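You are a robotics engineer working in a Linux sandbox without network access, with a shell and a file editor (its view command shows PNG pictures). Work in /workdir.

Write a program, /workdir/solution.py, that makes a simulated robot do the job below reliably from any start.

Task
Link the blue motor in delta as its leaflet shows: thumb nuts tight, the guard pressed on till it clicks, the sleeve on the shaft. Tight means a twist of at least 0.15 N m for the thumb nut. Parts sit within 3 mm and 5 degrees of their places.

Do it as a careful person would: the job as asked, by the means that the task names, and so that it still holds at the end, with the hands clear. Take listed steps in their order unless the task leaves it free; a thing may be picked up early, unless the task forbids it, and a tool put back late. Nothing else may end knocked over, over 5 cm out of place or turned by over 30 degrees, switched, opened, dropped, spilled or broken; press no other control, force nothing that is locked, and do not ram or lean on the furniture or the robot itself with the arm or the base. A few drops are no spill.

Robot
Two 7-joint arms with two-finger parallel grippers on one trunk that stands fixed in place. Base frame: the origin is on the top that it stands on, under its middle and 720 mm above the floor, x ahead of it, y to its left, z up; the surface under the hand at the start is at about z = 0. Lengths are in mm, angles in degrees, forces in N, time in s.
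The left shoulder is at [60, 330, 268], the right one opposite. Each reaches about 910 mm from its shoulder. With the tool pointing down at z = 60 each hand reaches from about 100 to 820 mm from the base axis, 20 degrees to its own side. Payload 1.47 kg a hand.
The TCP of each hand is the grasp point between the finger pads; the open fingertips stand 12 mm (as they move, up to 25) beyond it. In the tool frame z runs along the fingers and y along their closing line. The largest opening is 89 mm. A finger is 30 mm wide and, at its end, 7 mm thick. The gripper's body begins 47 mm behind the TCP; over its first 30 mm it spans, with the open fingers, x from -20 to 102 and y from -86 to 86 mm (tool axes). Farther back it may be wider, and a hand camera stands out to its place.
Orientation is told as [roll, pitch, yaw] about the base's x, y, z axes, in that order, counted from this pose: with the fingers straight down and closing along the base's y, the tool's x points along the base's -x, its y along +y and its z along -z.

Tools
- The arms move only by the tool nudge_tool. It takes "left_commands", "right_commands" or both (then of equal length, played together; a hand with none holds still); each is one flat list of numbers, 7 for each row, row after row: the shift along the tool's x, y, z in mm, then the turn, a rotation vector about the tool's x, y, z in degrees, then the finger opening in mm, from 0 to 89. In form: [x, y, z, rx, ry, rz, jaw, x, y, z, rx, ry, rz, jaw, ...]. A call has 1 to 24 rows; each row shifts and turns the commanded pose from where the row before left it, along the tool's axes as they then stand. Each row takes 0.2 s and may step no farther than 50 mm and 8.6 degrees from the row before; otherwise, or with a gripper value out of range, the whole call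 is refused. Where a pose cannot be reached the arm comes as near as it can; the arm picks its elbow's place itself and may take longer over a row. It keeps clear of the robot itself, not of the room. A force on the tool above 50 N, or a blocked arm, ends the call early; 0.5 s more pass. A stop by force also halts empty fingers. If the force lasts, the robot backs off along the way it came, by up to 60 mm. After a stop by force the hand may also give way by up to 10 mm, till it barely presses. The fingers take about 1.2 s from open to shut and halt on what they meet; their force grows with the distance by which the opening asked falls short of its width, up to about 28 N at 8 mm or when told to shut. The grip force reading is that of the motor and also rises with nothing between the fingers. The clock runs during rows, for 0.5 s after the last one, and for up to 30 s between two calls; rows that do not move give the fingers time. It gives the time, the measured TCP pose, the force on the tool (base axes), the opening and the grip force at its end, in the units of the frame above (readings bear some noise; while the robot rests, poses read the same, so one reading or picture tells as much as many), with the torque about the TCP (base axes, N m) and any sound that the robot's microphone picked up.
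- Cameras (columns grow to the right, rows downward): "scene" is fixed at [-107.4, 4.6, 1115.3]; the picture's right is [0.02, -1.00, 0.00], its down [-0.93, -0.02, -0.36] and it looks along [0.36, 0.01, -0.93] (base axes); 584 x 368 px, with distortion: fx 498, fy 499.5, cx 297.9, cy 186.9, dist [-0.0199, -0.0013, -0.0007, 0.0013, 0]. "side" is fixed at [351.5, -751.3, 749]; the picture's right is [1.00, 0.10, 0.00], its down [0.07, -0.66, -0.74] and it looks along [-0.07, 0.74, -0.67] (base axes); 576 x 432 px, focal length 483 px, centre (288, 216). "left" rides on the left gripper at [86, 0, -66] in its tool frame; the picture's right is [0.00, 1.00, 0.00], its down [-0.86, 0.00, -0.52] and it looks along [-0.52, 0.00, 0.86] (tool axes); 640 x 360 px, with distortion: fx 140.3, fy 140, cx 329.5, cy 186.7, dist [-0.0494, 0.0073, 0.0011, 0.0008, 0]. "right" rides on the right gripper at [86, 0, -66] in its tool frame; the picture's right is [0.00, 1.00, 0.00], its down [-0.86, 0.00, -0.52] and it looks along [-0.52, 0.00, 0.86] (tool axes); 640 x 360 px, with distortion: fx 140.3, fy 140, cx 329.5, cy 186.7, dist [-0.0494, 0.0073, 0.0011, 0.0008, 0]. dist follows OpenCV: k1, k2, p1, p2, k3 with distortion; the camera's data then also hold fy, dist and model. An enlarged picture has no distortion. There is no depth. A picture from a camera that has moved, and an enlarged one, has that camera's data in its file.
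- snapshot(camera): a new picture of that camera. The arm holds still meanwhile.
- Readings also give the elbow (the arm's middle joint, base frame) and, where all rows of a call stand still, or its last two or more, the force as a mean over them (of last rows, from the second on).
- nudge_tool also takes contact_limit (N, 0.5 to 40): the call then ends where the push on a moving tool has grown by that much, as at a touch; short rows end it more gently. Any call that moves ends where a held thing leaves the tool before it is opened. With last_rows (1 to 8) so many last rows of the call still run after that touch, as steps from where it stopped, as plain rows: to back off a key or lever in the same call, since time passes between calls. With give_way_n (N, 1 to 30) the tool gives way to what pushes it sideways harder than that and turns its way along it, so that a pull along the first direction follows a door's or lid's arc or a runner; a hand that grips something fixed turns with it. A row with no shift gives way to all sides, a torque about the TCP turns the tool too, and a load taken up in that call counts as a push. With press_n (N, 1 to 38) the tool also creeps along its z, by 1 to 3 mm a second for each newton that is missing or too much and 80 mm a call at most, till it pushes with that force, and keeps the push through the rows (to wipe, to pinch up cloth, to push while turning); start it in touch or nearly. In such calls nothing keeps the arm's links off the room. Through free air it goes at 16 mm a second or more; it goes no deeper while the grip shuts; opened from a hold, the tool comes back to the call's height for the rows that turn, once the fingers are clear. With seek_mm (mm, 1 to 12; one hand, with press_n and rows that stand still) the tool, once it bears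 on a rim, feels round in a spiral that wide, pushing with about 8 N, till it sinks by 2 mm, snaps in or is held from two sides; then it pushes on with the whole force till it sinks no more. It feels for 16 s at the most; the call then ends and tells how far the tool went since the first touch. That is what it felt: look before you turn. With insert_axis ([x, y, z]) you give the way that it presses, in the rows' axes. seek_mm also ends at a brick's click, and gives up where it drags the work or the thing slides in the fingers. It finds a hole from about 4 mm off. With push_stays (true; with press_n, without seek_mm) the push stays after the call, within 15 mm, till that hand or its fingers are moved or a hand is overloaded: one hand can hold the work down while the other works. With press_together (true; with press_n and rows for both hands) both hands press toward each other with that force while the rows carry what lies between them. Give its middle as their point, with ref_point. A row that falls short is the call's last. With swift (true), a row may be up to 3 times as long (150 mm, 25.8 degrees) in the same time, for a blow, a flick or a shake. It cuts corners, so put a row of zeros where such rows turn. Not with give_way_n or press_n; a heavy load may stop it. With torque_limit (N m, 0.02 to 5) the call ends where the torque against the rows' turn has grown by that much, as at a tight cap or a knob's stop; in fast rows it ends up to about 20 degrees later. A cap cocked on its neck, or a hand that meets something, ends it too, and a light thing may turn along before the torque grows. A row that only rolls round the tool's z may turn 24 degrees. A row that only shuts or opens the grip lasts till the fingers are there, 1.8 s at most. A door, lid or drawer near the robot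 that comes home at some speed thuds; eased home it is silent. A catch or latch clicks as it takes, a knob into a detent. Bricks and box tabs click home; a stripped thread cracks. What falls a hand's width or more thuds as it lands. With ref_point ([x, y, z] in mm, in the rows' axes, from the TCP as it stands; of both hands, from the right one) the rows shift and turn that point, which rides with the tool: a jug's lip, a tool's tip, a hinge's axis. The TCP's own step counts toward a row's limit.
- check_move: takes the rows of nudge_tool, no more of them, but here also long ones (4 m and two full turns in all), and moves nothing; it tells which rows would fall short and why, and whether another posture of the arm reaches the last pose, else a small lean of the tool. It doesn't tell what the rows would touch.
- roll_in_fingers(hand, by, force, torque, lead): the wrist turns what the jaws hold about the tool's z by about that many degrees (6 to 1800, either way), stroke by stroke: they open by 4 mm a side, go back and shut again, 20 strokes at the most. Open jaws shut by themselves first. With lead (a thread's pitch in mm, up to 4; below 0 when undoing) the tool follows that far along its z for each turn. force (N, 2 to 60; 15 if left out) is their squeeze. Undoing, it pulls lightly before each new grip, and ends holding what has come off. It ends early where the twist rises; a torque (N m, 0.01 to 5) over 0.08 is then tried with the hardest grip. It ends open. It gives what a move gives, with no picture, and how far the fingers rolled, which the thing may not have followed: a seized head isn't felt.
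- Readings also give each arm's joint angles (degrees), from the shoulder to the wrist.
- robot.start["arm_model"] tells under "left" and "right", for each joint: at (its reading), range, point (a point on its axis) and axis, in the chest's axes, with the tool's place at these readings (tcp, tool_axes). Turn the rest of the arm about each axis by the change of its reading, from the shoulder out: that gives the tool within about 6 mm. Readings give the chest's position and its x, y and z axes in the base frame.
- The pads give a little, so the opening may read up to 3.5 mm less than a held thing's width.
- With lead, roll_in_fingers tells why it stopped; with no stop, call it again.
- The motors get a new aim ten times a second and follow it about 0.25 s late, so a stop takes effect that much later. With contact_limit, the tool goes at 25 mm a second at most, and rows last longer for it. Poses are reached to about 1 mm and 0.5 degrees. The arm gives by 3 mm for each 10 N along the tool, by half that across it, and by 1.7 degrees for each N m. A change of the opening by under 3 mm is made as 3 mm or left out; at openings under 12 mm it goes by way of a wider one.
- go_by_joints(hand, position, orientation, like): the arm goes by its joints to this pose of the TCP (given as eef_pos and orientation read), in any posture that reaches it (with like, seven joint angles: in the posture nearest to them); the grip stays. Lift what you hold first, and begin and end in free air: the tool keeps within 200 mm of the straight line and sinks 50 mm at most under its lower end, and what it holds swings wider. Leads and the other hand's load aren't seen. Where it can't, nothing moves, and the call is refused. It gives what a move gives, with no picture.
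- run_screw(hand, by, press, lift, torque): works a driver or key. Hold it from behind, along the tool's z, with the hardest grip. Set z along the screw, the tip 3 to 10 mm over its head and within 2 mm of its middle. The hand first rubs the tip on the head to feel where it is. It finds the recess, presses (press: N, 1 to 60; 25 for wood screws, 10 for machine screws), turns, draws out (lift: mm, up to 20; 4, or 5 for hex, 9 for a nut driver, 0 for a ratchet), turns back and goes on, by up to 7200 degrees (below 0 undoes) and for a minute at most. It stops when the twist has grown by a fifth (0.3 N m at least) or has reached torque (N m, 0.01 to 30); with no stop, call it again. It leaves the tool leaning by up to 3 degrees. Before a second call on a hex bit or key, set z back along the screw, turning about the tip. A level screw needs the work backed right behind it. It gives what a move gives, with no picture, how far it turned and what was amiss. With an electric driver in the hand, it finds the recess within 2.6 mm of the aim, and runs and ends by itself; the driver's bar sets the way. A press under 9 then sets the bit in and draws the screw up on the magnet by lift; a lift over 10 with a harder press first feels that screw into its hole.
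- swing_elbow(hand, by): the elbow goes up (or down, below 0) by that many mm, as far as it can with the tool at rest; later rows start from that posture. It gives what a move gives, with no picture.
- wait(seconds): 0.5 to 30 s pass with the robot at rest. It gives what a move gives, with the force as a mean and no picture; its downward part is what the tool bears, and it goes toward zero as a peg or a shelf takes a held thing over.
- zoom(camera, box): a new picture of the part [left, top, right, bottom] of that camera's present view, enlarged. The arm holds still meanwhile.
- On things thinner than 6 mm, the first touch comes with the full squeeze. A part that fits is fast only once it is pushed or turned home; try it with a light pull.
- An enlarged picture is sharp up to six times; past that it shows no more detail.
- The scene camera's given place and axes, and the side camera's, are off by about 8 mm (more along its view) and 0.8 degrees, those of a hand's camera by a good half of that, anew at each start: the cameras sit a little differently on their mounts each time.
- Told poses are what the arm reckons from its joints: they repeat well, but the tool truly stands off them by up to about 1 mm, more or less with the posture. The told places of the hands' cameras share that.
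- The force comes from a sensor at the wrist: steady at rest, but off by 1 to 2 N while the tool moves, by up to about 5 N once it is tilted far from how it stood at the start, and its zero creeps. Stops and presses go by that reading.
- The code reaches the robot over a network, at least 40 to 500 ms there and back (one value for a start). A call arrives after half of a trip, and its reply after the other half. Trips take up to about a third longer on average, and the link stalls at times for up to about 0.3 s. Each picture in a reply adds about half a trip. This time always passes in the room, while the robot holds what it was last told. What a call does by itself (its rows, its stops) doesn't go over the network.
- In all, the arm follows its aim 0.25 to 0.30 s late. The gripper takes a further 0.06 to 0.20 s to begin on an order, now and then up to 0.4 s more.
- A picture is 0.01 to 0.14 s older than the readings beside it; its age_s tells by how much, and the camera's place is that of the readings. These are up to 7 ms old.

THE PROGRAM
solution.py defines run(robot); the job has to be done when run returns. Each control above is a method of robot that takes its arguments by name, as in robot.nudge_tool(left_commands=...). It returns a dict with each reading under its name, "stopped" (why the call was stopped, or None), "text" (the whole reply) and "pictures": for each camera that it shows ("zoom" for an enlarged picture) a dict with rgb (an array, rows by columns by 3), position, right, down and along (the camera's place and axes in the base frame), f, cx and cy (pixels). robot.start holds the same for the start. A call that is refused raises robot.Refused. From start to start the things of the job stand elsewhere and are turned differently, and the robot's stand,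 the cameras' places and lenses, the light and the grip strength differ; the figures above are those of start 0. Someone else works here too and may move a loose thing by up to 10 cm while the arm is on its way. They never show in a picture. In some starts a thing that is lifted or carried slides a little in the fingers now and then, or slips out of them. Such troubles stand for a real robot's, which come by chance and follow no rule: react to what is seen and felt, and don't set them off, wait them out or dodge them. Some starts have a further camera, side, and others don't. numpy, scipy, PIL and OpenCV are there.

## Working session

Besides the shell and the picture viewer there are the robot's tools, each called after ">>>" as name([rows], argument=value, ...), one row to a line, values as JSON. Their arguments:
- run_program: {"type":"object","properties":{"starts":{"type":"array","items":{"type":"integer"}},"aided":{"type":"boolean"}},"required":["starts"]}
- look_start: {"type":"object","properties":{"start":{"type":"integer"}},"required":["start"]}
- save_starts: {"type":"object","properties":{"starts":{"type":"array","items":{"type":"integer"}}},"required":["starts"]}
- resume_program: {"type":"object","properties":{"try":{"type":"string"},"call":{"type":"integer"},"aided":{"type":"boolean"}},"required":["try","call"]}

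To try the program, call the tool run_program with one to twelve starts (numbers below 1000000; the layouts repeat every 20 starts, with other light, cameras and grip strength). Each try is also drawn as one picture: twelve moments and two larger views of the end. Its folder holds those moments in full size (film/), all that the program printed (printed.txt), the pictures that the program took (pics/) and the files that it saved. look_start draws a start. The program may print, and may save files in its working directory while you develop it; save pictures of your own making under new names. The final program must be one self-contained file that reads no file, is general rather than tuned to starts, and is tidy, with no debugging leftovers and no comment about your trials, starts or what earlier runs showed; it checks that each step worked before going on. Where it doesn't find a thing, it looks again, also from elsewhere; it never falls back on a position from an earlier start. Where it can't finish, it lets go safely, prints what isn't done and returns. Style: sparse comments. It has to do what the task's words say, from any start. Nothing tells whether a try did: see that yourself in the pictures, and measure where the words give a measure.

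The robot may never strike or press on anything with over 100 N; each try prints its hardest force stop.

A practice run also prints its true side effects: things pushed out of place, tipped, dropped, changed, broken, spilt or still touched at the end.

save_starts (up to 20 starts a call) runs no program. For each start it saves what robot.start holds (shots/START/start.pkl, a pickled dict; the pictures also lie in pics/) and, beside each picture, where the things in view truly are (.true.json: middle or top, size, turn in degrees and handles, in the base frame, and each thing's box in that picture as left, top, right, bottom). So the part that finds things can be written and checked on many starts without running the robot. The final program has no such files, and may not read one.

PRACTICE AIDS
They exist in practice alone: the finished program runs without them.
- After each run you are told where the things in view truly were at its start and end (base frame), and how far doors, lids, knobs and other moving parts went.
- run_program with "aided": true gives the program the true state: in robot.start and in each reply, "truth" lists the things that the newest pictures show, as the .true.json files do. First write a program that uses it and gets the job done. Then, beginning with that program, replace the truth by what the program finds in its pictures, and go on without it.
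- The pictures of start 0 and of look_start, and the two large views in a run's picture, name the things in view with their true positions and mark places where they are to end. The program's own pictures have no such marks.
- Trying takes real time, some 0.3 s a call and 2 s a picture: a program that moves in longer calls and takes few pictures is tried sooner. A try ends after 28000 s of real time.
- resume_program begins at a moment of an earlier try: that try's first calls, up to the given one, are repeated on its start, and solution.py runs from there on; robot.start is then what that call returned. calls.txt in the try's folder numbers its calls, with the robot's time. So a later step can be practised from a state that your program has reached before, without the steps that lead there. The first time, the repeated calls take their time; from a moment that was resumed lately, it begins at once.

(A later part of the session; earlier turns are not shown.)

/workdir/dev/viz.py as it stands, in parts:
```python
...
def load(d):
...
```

```bash
cd /workdir; cat src/g_job.py; cat src/harness.py src/t_full.py src/t_quick.py src/t_reach.py
```

```text
# ---------------------------------------------------------------- the job

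STEPS = [(f'link {number + 1}', 'link', shift(0, y, 0)) for number, y in enumerate((-40, 0, 40))] \
    + [(f'thumb nut {number + 1}', 'nut', shift(x, y, 1.6)) for number, (x, y) in enumerate(STUDS)] \
    + [('guard', 'guard', shift(z=-5.8)), ('shaft sleeve', 'sleeve', SHAFT_TIP @ shift(z=-28.3))]
# How far from its seat a part is lined up, and how far from it it goes by a push alone.
OFFER = {'link': 19, 'nut': 17, 'guard': 42, 'sleeve': 38}
PUSHED = {'link': 0, 'nut': 5.4, 'guard': 0, 'sleeve': 0}
# How far short of that a part may stop and count as started.
SLACK = {'link': 2.6, 'nut': 2.6, 'sleeve': 19}
STROKE = 144
TIGHT = 0.25


class Job(Bench):
    def __init__(self, robot):
        super().__init__(robot)
        self.steps = list(STEPS)

    def work(self):
        self.get_ready()
        self.search(collections.Counter(kind for _, kind, _ in STEPS), LOOKOUTS[2:6])
        while self.steps:
            name, kind, seat = self.steps[0]
            if not any(self.attempt(kind, seat) for _ in range(20)):
                raise Unfinished(f'the {name} could not be fitted')
            self.assembly += [solid.moved(seat) for solid in MODELS[kind]]
            self.steps.pop(0)
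            self.wanted, self.least_merit = {kind for _, kind, _ in self.steps}, SURE

    def attempt(self, kind, seat):
        """One go at fetching such a part and fitting it, or at laying it out better."""
        if not self.search({kind: 1}, LOOKOUTS):
            if self.least_merit == LIKELY:
                raise Unfinished(f'no further {kind} can be found and taken up')
            self.least_merit = LIKELY
            self.parts = [part for part in self.parts if part.kind != kind]
            self.look_over_plate(self.arms)
            return False
        parts = sorted((part for part in self.parts if part.kind == kind and part.failures < 4),
                       key=lambda part: (part.failures, part.tilt > 5))
        parts = [part for part in parts if part.centre[2] > 150] or parts
        if kind == 'guard' and parts[0].centre[2] < 150:
            self.look_at_plate(self.nearest_arms(parts[0].centre))
        arm = self.fetch(parts, seat)
        if arm is None:
            return False
        for tries in range(3):
            tool = self.line_up(arm, seat)
            if tool is None:
                break
            if self.insert(arm, tool, seat, tries):
                return self.finish_part(arm, seat)
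        if arm.opening < 9:
            self.look_for_dropped(arm)
        else:
            self.put_down(arm, seat)
        return False

    def fetch(self, parts, seat):
        """Takes up the handiest of the parts; returns the arm that holds it, or None."""
        seen_by = seen_from = None
        for rounds in range(4):
            grasp = self.approach(parts, seat)
            if grasp is None:
                self.look_again(parts[0])
                return None
            if seen_by is grasp.arm and (gap(seen_from, grasp.hover) < 15 or rounds == 3):
                return grasp.arm if self.pick(grasp) else None
            if not self.recheck(grasp.arm, grasp.part):
                return None
            seen_by, seen_from, parts = grasp.arm, grasp.hover, [grasp.part]
        return None

    def approach(self, parts, seat):
        """Brings a hand over the best grasp that its arm can reach and leave again."""
        refused = []
        for _, grasp in itertools.islice(grasps(self.arms, parts, self.motor @ seat, self.room), 900):
            if any(other.arm is grasp.arm and other.part is grasp.part
                   and norm(rotvec(inv(other.tool) @ grasp.tool)) < 11 for other in refused):
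                continue
            grasp.arm.jaw = grasp.hold.opening
            out = shift(z=max(0, 225 - grasp.hover[2, 3])) @ grasp.hover
            if self.go(grasp.arm, grasp.hover, [grasp.tool, grasp.hover, out]):
                return grasp
            refused.append(grasp)
            if len(refused) > 40:
                break
        return None

    def pick(self, grasp):
        arm, part = grasp.arm, grasp.part
        near = frame(14 * unit((grasp.hover - grasp.tool)[:3, 3])) @ grasp.tool
        if arm.stretch(grasp.tool) < CRAMPED:
            arm.swing_elbow(-90)
            arm.move(grasp.hover)
        if arm.touch(near, step=10) and (arm.touch(grasp.tool) or gap(arm.pose, grasp.tool) < 2):
            arm.ease()
            taken = Grasp(arm, part, grasp.hold, arm.pose)
            arm.grip(0)
            if arm.holds(grasp.hold.width):
                self.parts.remove(part)
                arm.grasp = taken
                arm.leave(shift(z=5) @ arm.aim, grasp.hover)
                if self.sight_held(arm):
                    return True
                self.look_for_dropped(arm)
                return False
            arm.grip(grasp.hold.opening)
        arm.leave(grasp.hover)
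        part.failures += 1
        part.missed.append(grasp.tool)
        return False

    def look_for_dropped(self, arm):
        arm.grasp, arm.jaw = None, 60
        place = arm.pose[:3, 3] * (1, 1, 0) + 20 * Z
        arm.leave(shift(z=max(20, 230 - arm.aim[2, 3])) @ arm.aim)
        self.notice(arm.zoom(place, 400), place, 220)
        if norm((place - self.motor[:3, 3])[:2]) < 200:
            self.look_over_plate([arm] + self.arms)

    def put_down(self, arm, seat):
        """Lays the held part on a free spot, turned so that it is easier to fit from there."""
        grasp, room = arm.grasp, self.room()
        ways = releases(grasp)[:2] or [(0, frame(-grasp.part.pose[:3, 3] * (1, 1, 0)) @ grasp.tool)]
        options = []
        for spot, (cost, low), yaw in itertools.product(self.free_spots(arm), ways,
                                                        range(0, 360, 45)):
            over = middle(grasp.kind, low @ grasp.held) * (1, 1, 0)
            tool = frame(spot) @ turn(Z, yaw) @ frame(-over) @ low
            way = [shift(z=1) @ tool, frame(60 * unit(Z - tool[:3, 2])) @ tool]
            cost += room.strain(arm, tool) + room.passage(way, grasp.hold.opening)
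            if cost < np.inf:
                options.append((cost, tool, way[1], Part(grasp.kind, resting(
                    grasp.kind, tool @ grasp.held, spot[2]))))
        options = sorted(options, key=lambda option: option[0])[:12]
        options.sort(key=lambda option: option[0] + next(
            grasps(self.arms, [option[3]], self.motor @ seat, self.room), [20])[0])
        for _, tool, hover, part in options:
            if self.go(arm, hover, [tool]):
                arm.touch(shift(z=10) @ tool, step=10)
                arm.touch(shift(z=-0.5) @ tool, 4, 2)
                arm.ease()
                arm.grip(grasp.hold.opening)
                arm.grasp = None
                arm.leave(hover)
                self.parts.append(part)
                return
            if arm.opening < 9:
                return self.look_for_dropped(arm)
        raise Unfinished(f'there is no place to put the {grasp.kind} down')

    def free_spots(self, arm):
        """A few roomy places within easy reach, on the board or the bench beside it."""
        points = lattice(range(160, 561, 25), range(-480, 481, 25), [25])
        spare = Room(self.fixtures() + self.loose()).clearance(points, 120)
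        reach = norm((points - arm.shoulder)[:, :2], axis=1)
        worth = np.minimum(spare, 100 + spare / 6) - np.maximum(0, np.abs(reach - 420) - 100) / 2 \
            - norm(points - arm.pose[:3, 3], axis=1) / 25
        found = []
        for point in points[np.argsort(-worth)]:
            floors = self.floors(point)
            if len(floors) == 1 and all(norm((point - other)[:2]) > 120 for other in found):
                found.append(np.array([*point[:2], floors[0]]))
                if len(found) == 3:
                    break
        return found

    def line_up(self, arm, seat):
        """Holds the part before its seat, by sight; returns the tool pose that seats it."""
        kind, tool = arm.grasp.kind, None
        for _ in range(4):
            before, place = tool, self.motor @ seat
            ways = seatings(arm.grasp, place @ shift(z=PUSHED[kind]), self.room())
            if before is not None:
                ways.sort(key=lambda way: norm(rotvec(inv(before) @ way[1])) // 8)
            for _, tool in ways:
                offer = frame((OFFER[kind] - PUSHED[kind]) * place[:3, 2]) @ tool
                if self.go(arm, offer, [tool]):
                    break
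                if arm.opening < 9:
                    return None
            else:
                return None
            if before is not None and gap(before, tool) < 2:
                return tool
            if not self.sight_held(arm):
                return None
            if kind == 'sleeve':
                self.sight_shaft(arm)
            elif kind != 'guard':
                self.sight_motor(arm)
        return None

    def sight_shaft(self, arm):
        tip = self.motor @ SHAFT_TIP
        view = arm.zoom(tip[:3, 3], 90)
        pose, share = track(SHAFT, tip, view, 4, (3, 0, 0, 0, 0, 0),
                            scene=[(SLEEVE, arm.pose @ arm.grasp.held)])
        if share > 0.5 and gap(pose, tip) < 5:
            self.motor = frame((pose - tip)[:3, 3]) @ self.motor

    def insert(self, arm, tool, seat, tries):
        """Pushes the lined-up part home, feeling for the way in if it catches."""
        kind, out, offer = arm.grasp.kind, (self.motor @ seat)[:3, 2], arm.aim

        def short():
            return (arm.pose - tool)[:3, 3] @ out

        arm.touch(frame(-2 * out) @ tool, 5, 2.5)
        if kind == 'guard':
            home = short() < 9 and self.snap_on(arm, -out, tries)
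        else:
            if short() > SLACK[kind] and arm.opening > 9:
                arm.press(-out, 8, seek_mm=4)
            aside = norm((arm.pose - tool)[:3, 3] - short() * out)
            home = -3.5 < short() < SLACK[kind] and aside < 5
        if home and arm.opening > 9:
            return True
        arm.leave(frame(max(0, (offer - arm.pose)[:3, 3] @ out) * out) @ arm.pose, offer)
        return False

    def snap_on(self, arm, way, tries):
        for seek in ({}, {'seek_mm': 3})[bool(tries):]:
            arm.press(way, 38, 3, **seek)
            if any(sound in arm.heard for sound in ('snap', 'click')):
                return True
        return False

    def finish_part(self, arm, seat):
        """Lets go of the seated part, tightens it if it is a nut, and checks how it sits."""
        grasp, place = arm.grasp, self.motor @ seat
        centred = norm(grasp.held[:2, 3]) < 2 and angle(grasp.held[:3, 2], -Z) < 3
        turned = self.stroke(arm, 0) if grasp.kind == 'nut' and centred else 0
        arm.ease()
        arm.grip(round(grasp.hold.width + 6.5))
        arm.grasp, done = None, True
        if grasp.kind == 'sleeve':
            return self.push_home(arm, seat)
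        if grasp.kind == 'nut':
            axis = (place[:3, 3] + (arm.pose @ grasp.held)[:3, 3]) / 2
            done = self.tighten(arm, np.array([*axis[:2], place[2, 3] + 40]), turned)
        arm.leave(shift(z=25) @ arm.aim)
        arm.jaw = 45
        arm.move(shift(z=25) @ arm.aim)
        if grasp.kind == 'link':
            done = self.link_lies_at(place, arm)
        if not done:
            self.look_over_plate([arm] + self.arms)
        return done

    def link_lies_at(self, place, arm):
        view, scene = arm.zoom(middle('link', place), 90), [(self.assembly, self.motor)]
        pose, seated = track(LINK, place, view, 5, (2, 2, 0.5, 0, 0, 1), scene=scene)
        _, loose = track(LINK, place, view, 12, scene=scene)
        return gap(pose, place) < 5.5 and seated > max(0.5, loose - 0.15)

    def lay_on(self, arm, point, way, back):
        """Sets the shut fingertips against what lies near the point; returns their tool pose there."""
        arm.jaw = 0
        for lean in (15, 5, 25):
            tool = pusher(point, way, lean)
            if self.travel(arm, frame(-back * way) @ tool, [tool], (170, 225, TRAVEL_Z)):
                arm.touch(frame(25 * way) @ tool, 3.5)
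                if arm.stopped:
                    return tool
                break
        raise Unfinished('the motor could not be held')

    def push_home(self, arm, seat):
        """Pushes on the sleeve's end while the other hand backs the motor, which would slide."""
        helper, way = self.arms[0], self.motor[:3, 1]
        arm.leave(shift(z=50) @ arm.aim)
        rear = self.lay_on(helper, apply(self.motor, MOTOR_REAR), -way, 25)
        end = self.lay_on(arm, apply(self.motor @ seat, (0, 0, 32.7)), way, 36)
        for _ in range(3):
            arm.press(way, 38, 3)
            yielded = (helper.pose - rear)[:3, 3] @ way
            short = (end - arm.pose)[:3, 3] @ way + yielded
            if short < 2:
                break
        for hand, back in ((arm, -way), (helper, way)):
            hand.leave(frame(20 * back) @ hand.pose)
        self.motor = frame(yielded * way) @ self.motor
        place = self.motor @ seat
        arm.jaw = 60
        arm.move(shift(z=45) @ arm.aim, frame(30 * way + 45 * Z) @ arm.aim)
        pose, share = track(SLEEVE, place, arm.zoom(middle('sleeve', place), 90), 8)
        if share < 0.5:
            self.look_for_dropped(arm)
        elif short > 3:
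            raise Unfinished('the sleeve does not go home')
        return share > 0.5

    def stroke(self, arm, turned):
        """Turns the gripped nut as far as the wrist goes or till it bites; returns how far."""
        before, degrees = arm.wound, max(24, arm.wound + STROKE)
        sink = degrees / 360 + (0.8 if turned < 400 else 0)
        arm.roll(degrees, 24 if turned < 1650 else 12, sink, torque_limit=0.15)
        return before - arm.wound

    def tighten(self, arm, station, turned):
        """Screws the nut under that point down, regripping, till the twist is high enough."""
        def upright(rise=0):
            return pointing_down(station + rise * Z, bearing(arm.aim))

        if angle(arm.aim[:3, 2], -Z) > 5 or gap(arm.aim, upright()) > 6:
            arm.leave(frame(35 * unit(Z - arm.aim[:3, 2])) @ arm.aim)
            if not (self.go(arm, upright(30)) and arm.touch(upright())):
                return False
        for _ in range(16):
            arm.move(upright())
            arm.roll(arm.wound - STROKE)
            arm.move(upright())
            idle = arm.twist
            arm.grip(0)
            if not arm.holds(20.5):
                break
            turned += self.stroke(arm, turned)
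            station[:2] += 0.7 * (arm.pose[:2, 3] - station[:2])
            peak = abs(arm.twist - idle)
            for _ in range(8 if arm.stopped or peak > 0.08 else 0):
                if peak > TIGHT or arm.wound < -STROKE - 18:
                    break
                arm.roll(6)
                peak = max(peak, abs(arm.twist - idle))
            arm.grip(27)
            if peak > TIGHT or peak > 0.2 and turned > 2300:
                return True
        arm.grip(27)
        return False

    def stand_clear(self):
        for arm in self.arms:
            if arm.grasp and arm.opening > 9:
                self.put_down(arm, np.eye(4))
        for arm in sorted(self.arms, key=lambda arm: arm.parked):
            if not arm.parked:
                self.park(arm)


def run(robot):
    job = Job(robot)
    for task in (job.work, job.stand_clear):
        try:
            task()
        except (Unfinished, robot.Refused) as reason:
            print(f'Stopped: {reason}')
    if job.steps:
        print('Not done: ' + ', '.join(name for name, _, _ in job.steps))
    else:
        print('Done: the motor is linked in delta, with guard and sleeve on.')


# ======================= development harness =======================
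import pickle, time, traceback, zlib
LOGF = open('log.txt', 'w')
np.set_printoptions(precision=2, suppress=True, linewidth=200)
T0 = time.time()
def say(*a): print(*a, file=LOGF, flush=True)
SHOTS = []; POSTURES = []
class Spy:
    def __init__(s, r): s._r = r; s.start = r.start; s.Refused = r.Refused; s.n = 0; s.truth = r.start.get('truth'); s.t = r.start.get('time_s'); s.last = r.start
    def __getattr__(s, name):
        f = getattr(s._r, name)
        def call(**k):
            try: out = f(**k)
            except s._r.Refused as e:
                say('REFUSED', name, str(e)[:200]); raise
            s.n += 1; s.truth = out.get('truth', s.truth); s.t = out.get('time_s', s.t)
            if name == 'check_move':
                if any('fall short' in q and out[q] for q in out): say(f'  #{s.n} check', out['text'][:260].replace('\n', ' | '))
            elif name in ('zoom', 'snapshot'): s.pic = out
            else:
                s.last = out
                h = 'left' if 'left_commands' in k or k.get('hand') == 'left' else 'right'
                opts = {a: b for a, b in k.items() if not a.endswith('commands') and a != 'insert_axis'}
                extra = {q: (v[:110] if isinstance(v, str) else v) for q, v in out.items() if v is not None and not q.startswith(('left_', 'right_', 'chest', 'time_s', 'truth', 'pictures', 'text', 'stopped in', 'head pan', 'left joints', 'right joints', 'stops so far'))}
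                say(f'  #{s.n} t={s.t} {h[0]} n={len(k.get(h+"_commands", []))//7}', out[h+'_eef_pos'], out[h+'_orientation'], 'F', out[h+'_force'], 'Tz', out[h+'_ft_torque'][2], 'o', out[h+'_opening'], 'q', ' '.join(f'{v:.0f}' for v in out[h+'_joint angles']), 'ez', round(out[h+'_elbow'][2]), opts or '', extra or '')
                POSTURES.append((s.n, s.t, h, out['left_joint angles'], out['right_joint angles']))
            return out
        return call
_zoom = Arm.zoom
TAG = []
JOB = []
def _spy_zoom(self, point, span):
    v = _zoom(self, point, span); p = dict(self.robot.pic['pictures']['zoom'])
    p['jpg'] = cv2.imencode('.jpg', np.asarray(p.pop('rgb'))[..., ::-1], [cv2.IMWRITE_JPEG_QUALITY, 97, cv2.IMWRITE_JPEG_SAMPLING_FACTOR, cv2.IMWRITE_JPEG_SAMPLING_FACTOR_444])[1]
    SHOTS.append(dict(n=self.robot.n, arm=self.name, pic=p, tool=v.tool, mount=self.mount, white=self.white, jaw=self.opening, point=np.array(point), span=span, truth=self.robot.truth, tag=TAG[-1] if TAG else '', motor=JOB[0].motor, done=len(STEPS) - len(JOB[0].steps), held=(self.grasp.kind, self.grasp.held) if self.grasp else None, fits=[]))
    v.shot = SHOTS[-1]
    return v
Arm.zoom = _spy_zoom
def dump(): pickle.dump(SHOTS, open('shots.pkl', 'wb')); pickle.dump(POSTURES, open('postures.pkl', 'wb'))
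def P(p): return f'{p[:3,3].round(1)} z{p[:3,2].round(2)} x{heading(p[:3,0]):.1f}'
def spy(cls, name, before=None, after=None):
    f = getattr(cls, name)
    def g(self, *a, **k):
        TAG.append(name)
        if before: say(name, before(self, *a, **k))
        try: r = f(self, *a, **k)
        finally: TAG.pop()
        if after: say(name, '->', after(self, r, *a, **k))
        return r
    setattr(cls, name, g)
LAST = [0]
_track = track
def track(model, pose, view, *a, **k):
    r = _track(model, pose, view, *a, **k); LAST[0] = round(float(r[1]), 2)
    if hasattr(view, 'shot'): view.shot['fits'].append((next((n for n, m in [*MODELS.items(), ('shaft', SHAFT)] if m is model), 'assembly'), *r))
    return r
def _examined(s, r, kind, view, point, guess=None):
    view.shot['fits'].append((kind, *r))
    return f'#{view.shot["n"]} {kind} {middle(kind, r[0]).round(1)} tilt {angle(r[0][:3,2], Z):.0f} x{heading(r[0][:3,0]):.0f} merit {r[1]:.2f}'
spy(Bench, 'calibrate', None, lambda s, r, arm, place: f'{r} {arm.name} {P(s.motor)} mount {(arm.mount-MOUNT)[:3,3]} white {arm.white}')
spy(Bench, 'find_leaflet', None, lambda s, r: f'{P(s.leaflet[1])} {s.leaflet[0] is STAND}')
spy(Bench, 'look_from', lambda s, l, arms=None: l, lambda s, r, *a: ' '.join(f'{p.kind}{p.centre.round().astype(int).tolist()}' for p in s.parts))
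spy(Bench, 'examine', None, _examined)
spy(Bench, 'notice')
spy(Job, 'lay_on', None, lambda s, r, arm, p, way, back: f'touch at {(arm.pose-r)[:3,3]@way:.1f}')
spy(Job, 'push_home', None, lambda s, r, arm, seat: f'{r or "WARN"} {P(s.motor)}')
spy(Bench, 'recheck', None, lambda s, r, *a: r or 'WARN gone')
spy(Bench, 'sight_motor', None, lambda s, r, arm: f'#{s.robot.n} {r or "WARN"} {P(s.motor)} {LAST[0]}')
spy(Bench, 'sight_held', lambda s, arm: P(arm.grasp.held), lambda s, r, arm: f'#{s.robot.n} {r or "WARN lost"} {P(arm.grasp.held)} {LAST[0]}')
spy(Job, 'sight_shaft', None, lambda s, r, arm: f'#{s.robot.n} {P(s.motor)} {LAST[0]}')
spy(Job, 'attempt', lambda s, kind, seat: f'======== {s.steps[0][0]} t={s.robot.t} real={time.time()-T0:.0f} cpu={time.process_time():.0f}', lambda s, r, *a: r)
spy(Job, 'pick', lambda s, g: f'{g.arm.name} {g.kind} hold {HOLDS[g.kind].index(g.hold)} {P(g.tool)}', lambda s, r, g: r or 'WARN')
spy(Job, 'put_down', lambda s, *a: '', lambda s, r, *a: P(s.parts[-1].pose))
spy(Job, 'look_for_dropped', lambda s, *a: 'WARN')
spy(Job, 'line_up', None, lambda s, r, *a: r is not None and P(r))
spy(Job, 'insert', None, lambda s, r, arm, tool, seat, tries: f'{r or "WARN"} off {(arm.pose-tool)[:3,3]} load {arm.force-arm.rest}')
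spy(Job, 'finish_part', None, lambda s, r, arm, seat: r or 'WARN')
spy(Job, 'link_lies_at', None, lambda s, r, place, arm: f'#{s.robot.n} {r} ' + ' | '.join(f'{P(inv(place) @ f[1])} {f[2]:.2f}' for f in SHOTS[-1]['fits']))
spy(Bench, 'look_again', lambda s, p: f'WARN {p.kind} {p.centre}')
spy(Job, 'approach', None, lambda s, r, *a: r is not None or 'WARN no grasp')
spy(Job, 'tighten', None, lambda s, r, *a: r or 'WARN')
_init = Job.__init__
def _spy_init(self, robot): JOB[:] = [self]; _init(self, robot)
Job.__init__ = _spy_init
_run = run
def run(robot):
    try: _run(Spy(robot))
    except Exception: say(traceback.format_exc()); raise
    finally:
        say(f'END real={time.time()-T0:.0f} cpu={time.process_time():.0f}'); dump()

def _no_tighten(self, arm, station, turned): return True
def _no_stroke(self, arm, turned): return 0
Job.tighten = _no_tighten; Job.stroke = _no_stroke
del STEPS[9]
for _k in range(3, 9): STEPS[_k] = (*STEPS[_k][:2], shift(z=5.4) @ STEPS[_k][2])
PUSHED['nut'] = 0; OFFER['nut'] -= 5.4
def _explore(self):
    L, R = self.arms
    for arm in self.arms: arm.move(frame((*arm.aim[:2, 3], TRAVEL_Z + 10), arm.aim[:3, :3]))
    def ok(arm, tool):
        way = arm.crossing(tool, 280)
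        r = self.robot._r.check_move(**arm.commands(arm.rows([*way, tool], 1000, 170)))
        t = r.get(f'{arm.name} hand would fall short')
        if not t: return '.'
        return 'o' if 'other arm' in t else 'j' if 'at its end' in t else 's'
    self.set_motor((253, 110, PLATE_Z))
    R.jaw = L.jaw = 26
    self.park(L); self.travel(R, pointing_down((250, 0, 290), 90))
    for park in (pointing_down((150, 600, 290), 20), pointing_down((150, 760, 290), 20), pointing_down((330, 640, 290), 20), pointing_down((0, 640, 290), 60)):
        self.travel(L, park, heights=[280]); L.raise_elbow()
        say('PARK', park[:3, 3], L.pose[:3, 3], 'elbow', L.elbow)
        for p in ((140, 215), (170, 223), (115, 190), (196, 300)):
            say(p, ' '.join(''.join(ok(R, shift(*p, 35) @ turn(X, lean) @ pointing_down((0, 0, 0), yaw)) for yaw in (0, 90, 180)) for lean in (-12, 0, 12)))
    self.park(R); self.travel(L, pointing_down((300, 150, 290), 0))
    for p in ((140, 215), (170, 223), (115, 190)):
        for yaw in (180, 0, -90):
            say('left', p, yaw, ' '.join(''.join(ok(L, shift(*p, 35) @ turn(X, a) @ turn(Y, b) @ pointing_down((0, 0, 0), yaw)) + str(int(norm(apply(shift(*p, 35) @ turn(X, a) @ turn(Y, b), (0, 0, 247)) - L.shoulder))) for b in (0, 8)) for a in (0, 5, 10, 15, 20)))
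    self.steps = []
Job.work = _explore
Job.stand_clear = lambda self: None
```

```bash
cd /workdir; cat dev/lg.sh; grep -n "tighten -> WARN" runs/020_start18/log.txt; grep -n "=====" runs/020_start18/log.txt
```

```text
#!/bin/bash
# lg.sh run start from to : log lines, short
sed -n "$3,$4p" /workdir/runs/$1_start$2/log.txt | grep -v "^examine.*merit \(-\|0\.[0-3]\)" | sed -E 's/\{?"(left|right) joints allow[^]]*\],? ?//; s/.stops so far.: [0-9]+//; s/hand out of reach, approached as far as the arm can/SHORT/; s/hand would fall short//; s/another posture of the arm reaches the last pose/other posture/; s/no clear posture reaches the last pose from here/none/; s/the arm would meet/meets/; s/stopped in row//; s/the force on the tool changed/force/; s/.contact_limit.: /cl/;s/, / /g' | cut -c1-${5:-200}
720:tighten -> WARN
127:attempt ======== link 1 t=159.9 real=423 cpu=65
163:attempt ======== link 2 t=200.4 real=470 cpu=68
194:attempt ======== link 3 t=232.9 real=511 cpu=71
224:attempt ======== thumb nut 1 t=263.1 real=553 cpu=74
313:attempt ======== thumb nut 2 t=408.3 real=762 cpu=81
396:attempt ======== thumb nut 3 t=548.6 real=944 cpu=87
478:attempt ======== thumb nut 4 t=680.2 real=1114 cpu=91
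562:attempt ======== thumb nut 5 t=813.9 real=1281 cpu=96
647:attempt ======== thumb nut 6 t=947.1 real=1436 cpu=101
684:attempt ======== thumb nut 6 t=1045.3 real=1662 cpu=164
756:attempt ======== thumb nut 6 t=1109.2 real=1756 cpu=180
1131:attempt ======== thumb nut 6 t=1496.1 real=2277 cpu=356
1239:attempt ======== thumb nut 6 t=1628.8 real=2408 cpu=400
1330:attempt ======== thumb nut 6 t=1731.0 real=2506 cpu=431
```

```bash
cd /workdir; python3 -c "
import pickle,json
s=pickle.load(open('shots/0/start.pkl','rb'))
am=s['arm_model']
for k,v in am.items(): print(k, json.dumps(v)[:1500] if not isinstance(v,str) else v)
print([k for k in s.keys()])
"
```

```text
left {"at": [67.45, -38.31, -26.41, 117.58, -16.15, 97.41, -135.96], "range": [[-175.0, 175.0], [-116.0, 118.0], [-175.0, 175.0], [-3.0, 181.0], [-175.0, 175.0], [-95.0, 178.0], [-175.0, 175.0]], "point": [[60.0, 330.0, 0.0], [60.0, 330.0, 0.0], [-9.6, 497.8, 229.9], [26.1, 472.6, 259.1], [278.4, 258.8, 377.0], [278.4, 258.8, 377.0], [333.0, 206.0, 280.0]], "axis": [[0.0, 0.0, -1.0], [0.9236, 0.3834, 0.0], [0.2377, -0.5726, -0.7847], [0.6933, 0.6658, -0.2758], [-0.7131, 0.6892, -0.1288], [0.695, 0.7191, 0.0001], [0.0, -0.0002, 1.0]], "slides": [false, false, false, false, false, false, false], "tcp": [333.0, 206.0, 130.2], "tool_axes": [[-1.0, -0.0003, 0.0], [-0.0003, 1.0, 0.0002], [0.0, 0.0002, -1.0]]}
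right {"at": [44.39, -25.97, -0.84, 114.42, -0.37, 91.52, -136.39], "range": [[-175.0, 175.0], [-116.0, 118.0], [-175.0, 175.0], [-3.0, 181.0], [-175.0, 175.0], [-95.0, 178.0], [-175.0, 175.0]], "point": [[60.0, -330.0, 0.0], [60.0, -330.0, 0.0], [-31.7, -419.7, 263.5], [2.6, -387.3, 286.4], [249.3, -152.9, 373.1], [249.3, -152.9, 373.1], [304.3, -100.4, 276.2]], "axis": [[0.0, 0.0, 1.0], [-0.6995, 0.7146, 0.0], [-0.3129, -0.3063, 0.899], [-0.69, 0.7238, 0.0064], [0.7236, 0.6897, 0.0269], [-0.6899, 0.7239, 0.0], [0.0003, 0.0003, -1.0]], "slides": [false, false, false, false, false, false, false], "tcp": [304.3, -100.4, 126.4], "tool_axes": [[-1.0, -0.0003, -0.0003], [-0.0003, 1.0, 0.0003], [0.0003, 0.0003, -1.0]]}
['stopped', 'text', 'time_s', 'left_eef_pos', 'left_orientation', 'left_force', 'left_ft_torque', 'left_opening', 'left_grasp_force', 'left_joint angles', 'left_elbow', 'right_eef_pos', 'right_orientation', 'right_force', 'right_ft_torque', 'right_opening', 'right_grasp_force', 'right_joint angles', 'right_elbow', 'chest position', 'chest axes', 'pictures', 'arm_model']
```

```bash
cd /workdir; dev/lg.sh 020 18 684 770 230
```

```text
attempt ======== thumb nut 6 t=1045.3 real=1662 cpu=164
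  #585 t=1048.8 r n=0 [433.3 -302.4 98.9] [-0.1 -32.4 135.0] F [-0.3 -0.6 0.3] Tz -0.09 o 29.6 q -34 49 41 91 173 -73 -130 ez 430 {'hand': 'right' 'by': 300.0} {'right SHORT': 'row 1'}
  #587 t=1052.2 r n=11 [379.6 -250.4 93.8] [0.0 52.0 135.2] F [-0.3 -1.0 0.0] Tz 0.24 o 29.6 q 23 30 35 147 101 -69 -6 ez 501  }
approach -> True
examine -> #588 nut [ 407.1 -275.4   22.1] tilt 90 x130 merit 0.97
recheck -> True
  #590 t=1056.1 r n=1 [379.2 -244.6 93.8] [0.0 52.1 132.1] F [-0.2 -1.0 0.5] Tz 0.23 o 29.6 q 24 32 34 143 104 -71 -7 ez 495  }
approach -> True
pick right nut hold 0 [ 396.6 -263.8   40.1] z[ 0.53 -0.58 -0.62] x-47.7
  #591 t=1058.7 r n=5 [392.4 -259.7 52.6] [0.1 52.1 132.1] F [-0.2 -0.8 0.5] Tz 0.21 o 29.6 q 25 39 29 143 96 -70 -0 ez 468 {cl6} }
  #592 t=1060.5 r n=5 [396.7 -264.2 40.3] [0.1 52.1 132.2] F [-0.1 -0.7 0.5] Tz 0.2 o 29.6 q 25 41 28 143 93 -70 2 ez 459 {cl6} }
  #593 t=1062.1 r n=1 [396.5 -264.3 40.4] [0.1 52.1 132.2] F [-0.4 -0.8 0.9] Tz 0.19 o 19.2 q 25 41 28 143 94 -70 2 ez 459  }
  #594 t=1063.7 r n=4 [379.1 -244.1 94.8] [0.0 52.0 132.1] F [-0.2 -0.8 0.1] Tz 0.2 o 19.2 q 24 31 34 143 104 -71 -7 ez 497  }
sight_held [ 2.  -0.  32.3] z[-0.61  0.   -0.79] x0.0
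sight_held -> #595 True [ 2.3 -0.2 32.7] z[-0.62  0.   -0.78] x0.0 0.87
pick -> True
  #596 check right : row 3 4 5 6 (row 3: joint 5 6 at its end (1 is at the shoulder); short by 17.0 mm and 6.0 degrees; other posture)
  #597 check right : row 4 5 6 7 (row 4: joint 6 7 at its end (1 is at the shoulder); short by 22.0 mm and 16.0 degrees; other posture)
  #598 check right : row 3 4 5 6 (row 3: joint 6 7 at its end (1 is at the shoulder); short by 10.0 mm and 4.0 degrees; other posture)
  #600 t=1071.7 r n=19 [333.3 31.3 229.0] [0.3 -38.6 89.8] F [0.0 -0.6 0.1] Tz 0.01 o 19.2 q 144 -40 -81 117 152 -38 -19 ez 498  }
  #601 t=1073.5 r n=1 [333.7 30.1 203.5] [0.3 -38.5 89.8] F [-0.4 -0.5 -0.1] Tz -0.01 o 19.2 q 145 -40 -84 119 150 -34 -19 ez 495 {cl8} }
sight_held [ 2.3 -0.2 32.7] z[-0.62  0.   -0.78] x0.0
sight_held -> #602 True [ 1.3 -0.2 34.1] z[-0.63  0.   -0.78] x0.0 0.88
sight_motor -> #603 True [353.3   8.  156.3] z[ 0. -0.  1.] x-0.1 0.76
  #605 t=1076.1 r n=1 [333.5 27.4 202.9] [0.2 -39.0 89.8] F [0.0 -0.8 -0.2] Tz 0.02 o 19.2 q 144 -41 -83 120 150 -34 -19 ez 494  }
sight_held [ 1.3 -0.2 34.1] z[-0.63  0.   -0.78] x0.0
sight_held -> #606 True [ 1.3 -0.2 34.1] z[-0.64  0.   -0.77] x0.0 0.85
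sight_motor -> #607 True [353.5   7.7 156.8] z[0. 0. 1.] x-0.0 0.73
  #609 t=1078.5 r n=1 [333.7 27.3 202.8] [0.2 -39.5 89.9] F [0.2 -0.5 0.0] Tz 0.02 o 19.2 q 143 -41 -83 121 150 -33 -19 ez 493  }
line_up -> [333.4  26.9 190.8] z[-0.    0.64 -0.77] x-90.1
  #610 t=1080.7 r n=6 [333.3 27.6 191.3] [0.2 -39.5 89.9] F [0.1 -0.7 0.7] Tz 0.02 o 19.2 q 144 -41 -84 122 149 -32 -19 ez 492 {cl5} {'stopped': ' 6 (right hand): force by as much as was asked; the commanded pose now l' }
insert -> True off [-0.08  0.72  0.46] load [-0.1 -0.2  0.7]
  #611 t=1082.1 r n=1 [333.0 26.4 191.0] [0.2 -39.5 89.9] F [0.1 -0.8 0.2] Tz 0.03 o 26.8 q 144 -41 -84 122 149 -32 -19 ez 492  }
  #612 t=1083.2 r n=2 [333.2 14.2 224.4] [0.2 -39.5 89.9] F [0.0 -0.8 0.1] Tz 0.01 o 26.8 q 139 -42 -78 120 150 -37 -19 ez 493  }
  #613 t=1084.7 r n=0 [333.7 14.1 223.9] [0.2 -39.5 89.8] F [-0.1 -0.7 -0.1] Tz -0.01 o 26.8 q 137 -32 -86 118 172 -34 -42 ez 519 {'hand': 'right' 'by': 300.0} {'right SHORT': 'row 1'}
  #614 check right : row 6 7 8 9 10 (row 6: joint 1 7 at its end (1 is at the shoulder); short by 4.0 mm and 26.0 degrees; other posture)
tighten -> WARN
  #615 t=1086.2 r n=2 [333.9 14.5 249.2] [0.2 -39.5 89.9] F [-0.1 -0.7 0.0] Tz -0.01 o 26.8 q 136 -31 -83 116 173 -38 -40 ez 522  }
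  #616 t=1087.7 r n=1 [333.8 14.6 273.9] [0.2 -39.5 89.9] F [0.0 -0.7 0.0] Tz 0.01 o 44.8 q 136 -34 -78 113 166 -42 -32 ez 517  }
  #617 t=1088.9 r n=0 [334.0 14.4 273.8] [0.2 -39.5 89.9] F [0.1 -0.6 0.0] Tz 0.01 o 44.8 q 135 -31 -80 113 173 -41 -38 ez 524 {'hand': 'right' 'by': 300.0} {'right SHORT': 'row 1'}
  #618 check right : row 3 (row 3: joint 1 at its end (1 is at the shoulder); short by 2.0 mm and 8.0 degrees; other posture)
  #619 check right : row 3 (row 3: joint 1 at its end (1 is at the shoulder); short by 2.0 mm and 8.0 degrees; other posture)
  #620 check right : row 3 (row 3: joint 1 at its end (1 is at the shoulder); short by 2.0 mm and 8.0 degrees; other posture)
  #621 check right : row 4 5 (row 4: joint 1 at its end (1 is at the shoulder); short by 1.0 mm and 12.0 degrees; other posture)
  #622 t=1091.2 r n=0 [333.8 14.5 273.8] [0.2 -39.5 89.9] F [0.1 -0.5 0.0] Tz 0.02 o 44.8 q 135 -31 -80 113 173 -41 -38 ez 524 {'hand': 'right' 'by': 300.0} {'right SHORT': 'row 1'}
  #623 check right : row 5 (row 5: joint 1 6 7 at its end (1 is at the shoulder); short by 4.0 mm and 20.0 degrees; other posture)
  #624 check right : row 5 (row 5: joint 1 6 7 at its end (1 is at the shoulder); short by 4.0 mm and 20.0 degrees; other posture)
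  #625 check right : row 5 (row 5: joint 1 6 7 at its end (1 is at the shoulder); short by 4.0 mm and 20.0 degrees; other posture)
  #626 check right : row 6 7 (row 6: joint 1 6 7 at its end (1 is at the shoulder); short by 5.0 mm and 24.0 degrees; other posture)
  #627 t=1093.6 r n=0 [333.8 14.5 273.8] [0.2 -39.5 89.9] F [0.1 -0.6 -0.1] Tz 0.01 o 44.8 q 135 -31 -80 113 173 -41 -38 ez 524 {'hand': 'right' 'by': 300.0} {'right SHORT': 'row 1'}
  #628 check right : row 2 (row 2: joint 1 at its end (1 is at the shoulder); short by 6.0 mm and 21.0 degrees; other posture)
  #629 check right : row 2 (row 2: joint 1 at its end (1 is at the shoulder); short by 6.0 mm and 21.0 degrees; other posture)
  #630 check right : row 2 (row 2: joint 1 at its end (1 is at the shoulder); short by 6.0 mm and 21.0 degrees; other posture)
  #631 check right : row 3 4 (row 3: joint 1 at its end (1 is at the shoulder); short by 3.0 mm and 22.0 degrees; other posture)
  #632 t=1096.0 r n=0 [333.8 14.5 273.8] [0.2 -39.5 89.9] F [0.1 -0.5 0.0] Tz 0.02 o 44.8 q 135 -31 -80 113 173 -41 -38 ez 524 {'hand': 'right' 'by': 300.0} {'right SHORT': 'row 1'}
  #634 t=1101.8 r n=20 [150.8 -600.0 288.3] [-0.3 -0.4 160.0] F [0.2 -0.6 -0.2] Tz 0.01 o 44.8 q 37 -56 -59 122 135 -95 -170 ez 454  }
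  #635 t=1103.0 r n=0 [150.7 -600.1 288.3] [-0.3 -0.3 159.9] F [-0.1 -0.5 0.1] Tz 0.02 o 44.8 q 33 -51 -60 121 138 -91 -175 ez 474 {'hand': 'right' 'by': 300.0} {'right SHORT': 'row 1'}
  #636 t=1104.1 l n=0 [151.9 600.1 290.8] [0.0 -0.2 -160.0] F [-0.1 -0.1 0.3] Tz 0.01 o 44.8 q -174 68 136 136 -41 102 -4 ez 413 {'hand': 'left' 'by': 300.0} {'left SHORT': 'row 1'}
  #638 t=1109.2 l n=16 [332.3 31.6 251.1] [0.1 0.1 132.1] F [0.1 -0.5 0.2] Tz 0.01 o 44.8 q -94 17 145 127 -10 67 8 ez 561  }
sight_motor -> #639 True [352.9  10.5 155.2] z[0. 0. 1.] x-0.5 0.84
examine -> #642 nut [395.6 -35.9 175.7] tilt 90 x-0 merit 0.40
finish_part -> WARN
attempt -> False
attempt ======== thumb nut 6 t=1109.2 real=1756 cpu=180
look_from (0 320)
  #647 t=1127.5 l n=18 [354.6 243.0 285.8] [0.1 0.1 -89.8] F [-0.1 -0.4 0.2] Tz 0.01 o 88.8 q -133 38 157 138 -14 78 121 ez 530  }
```

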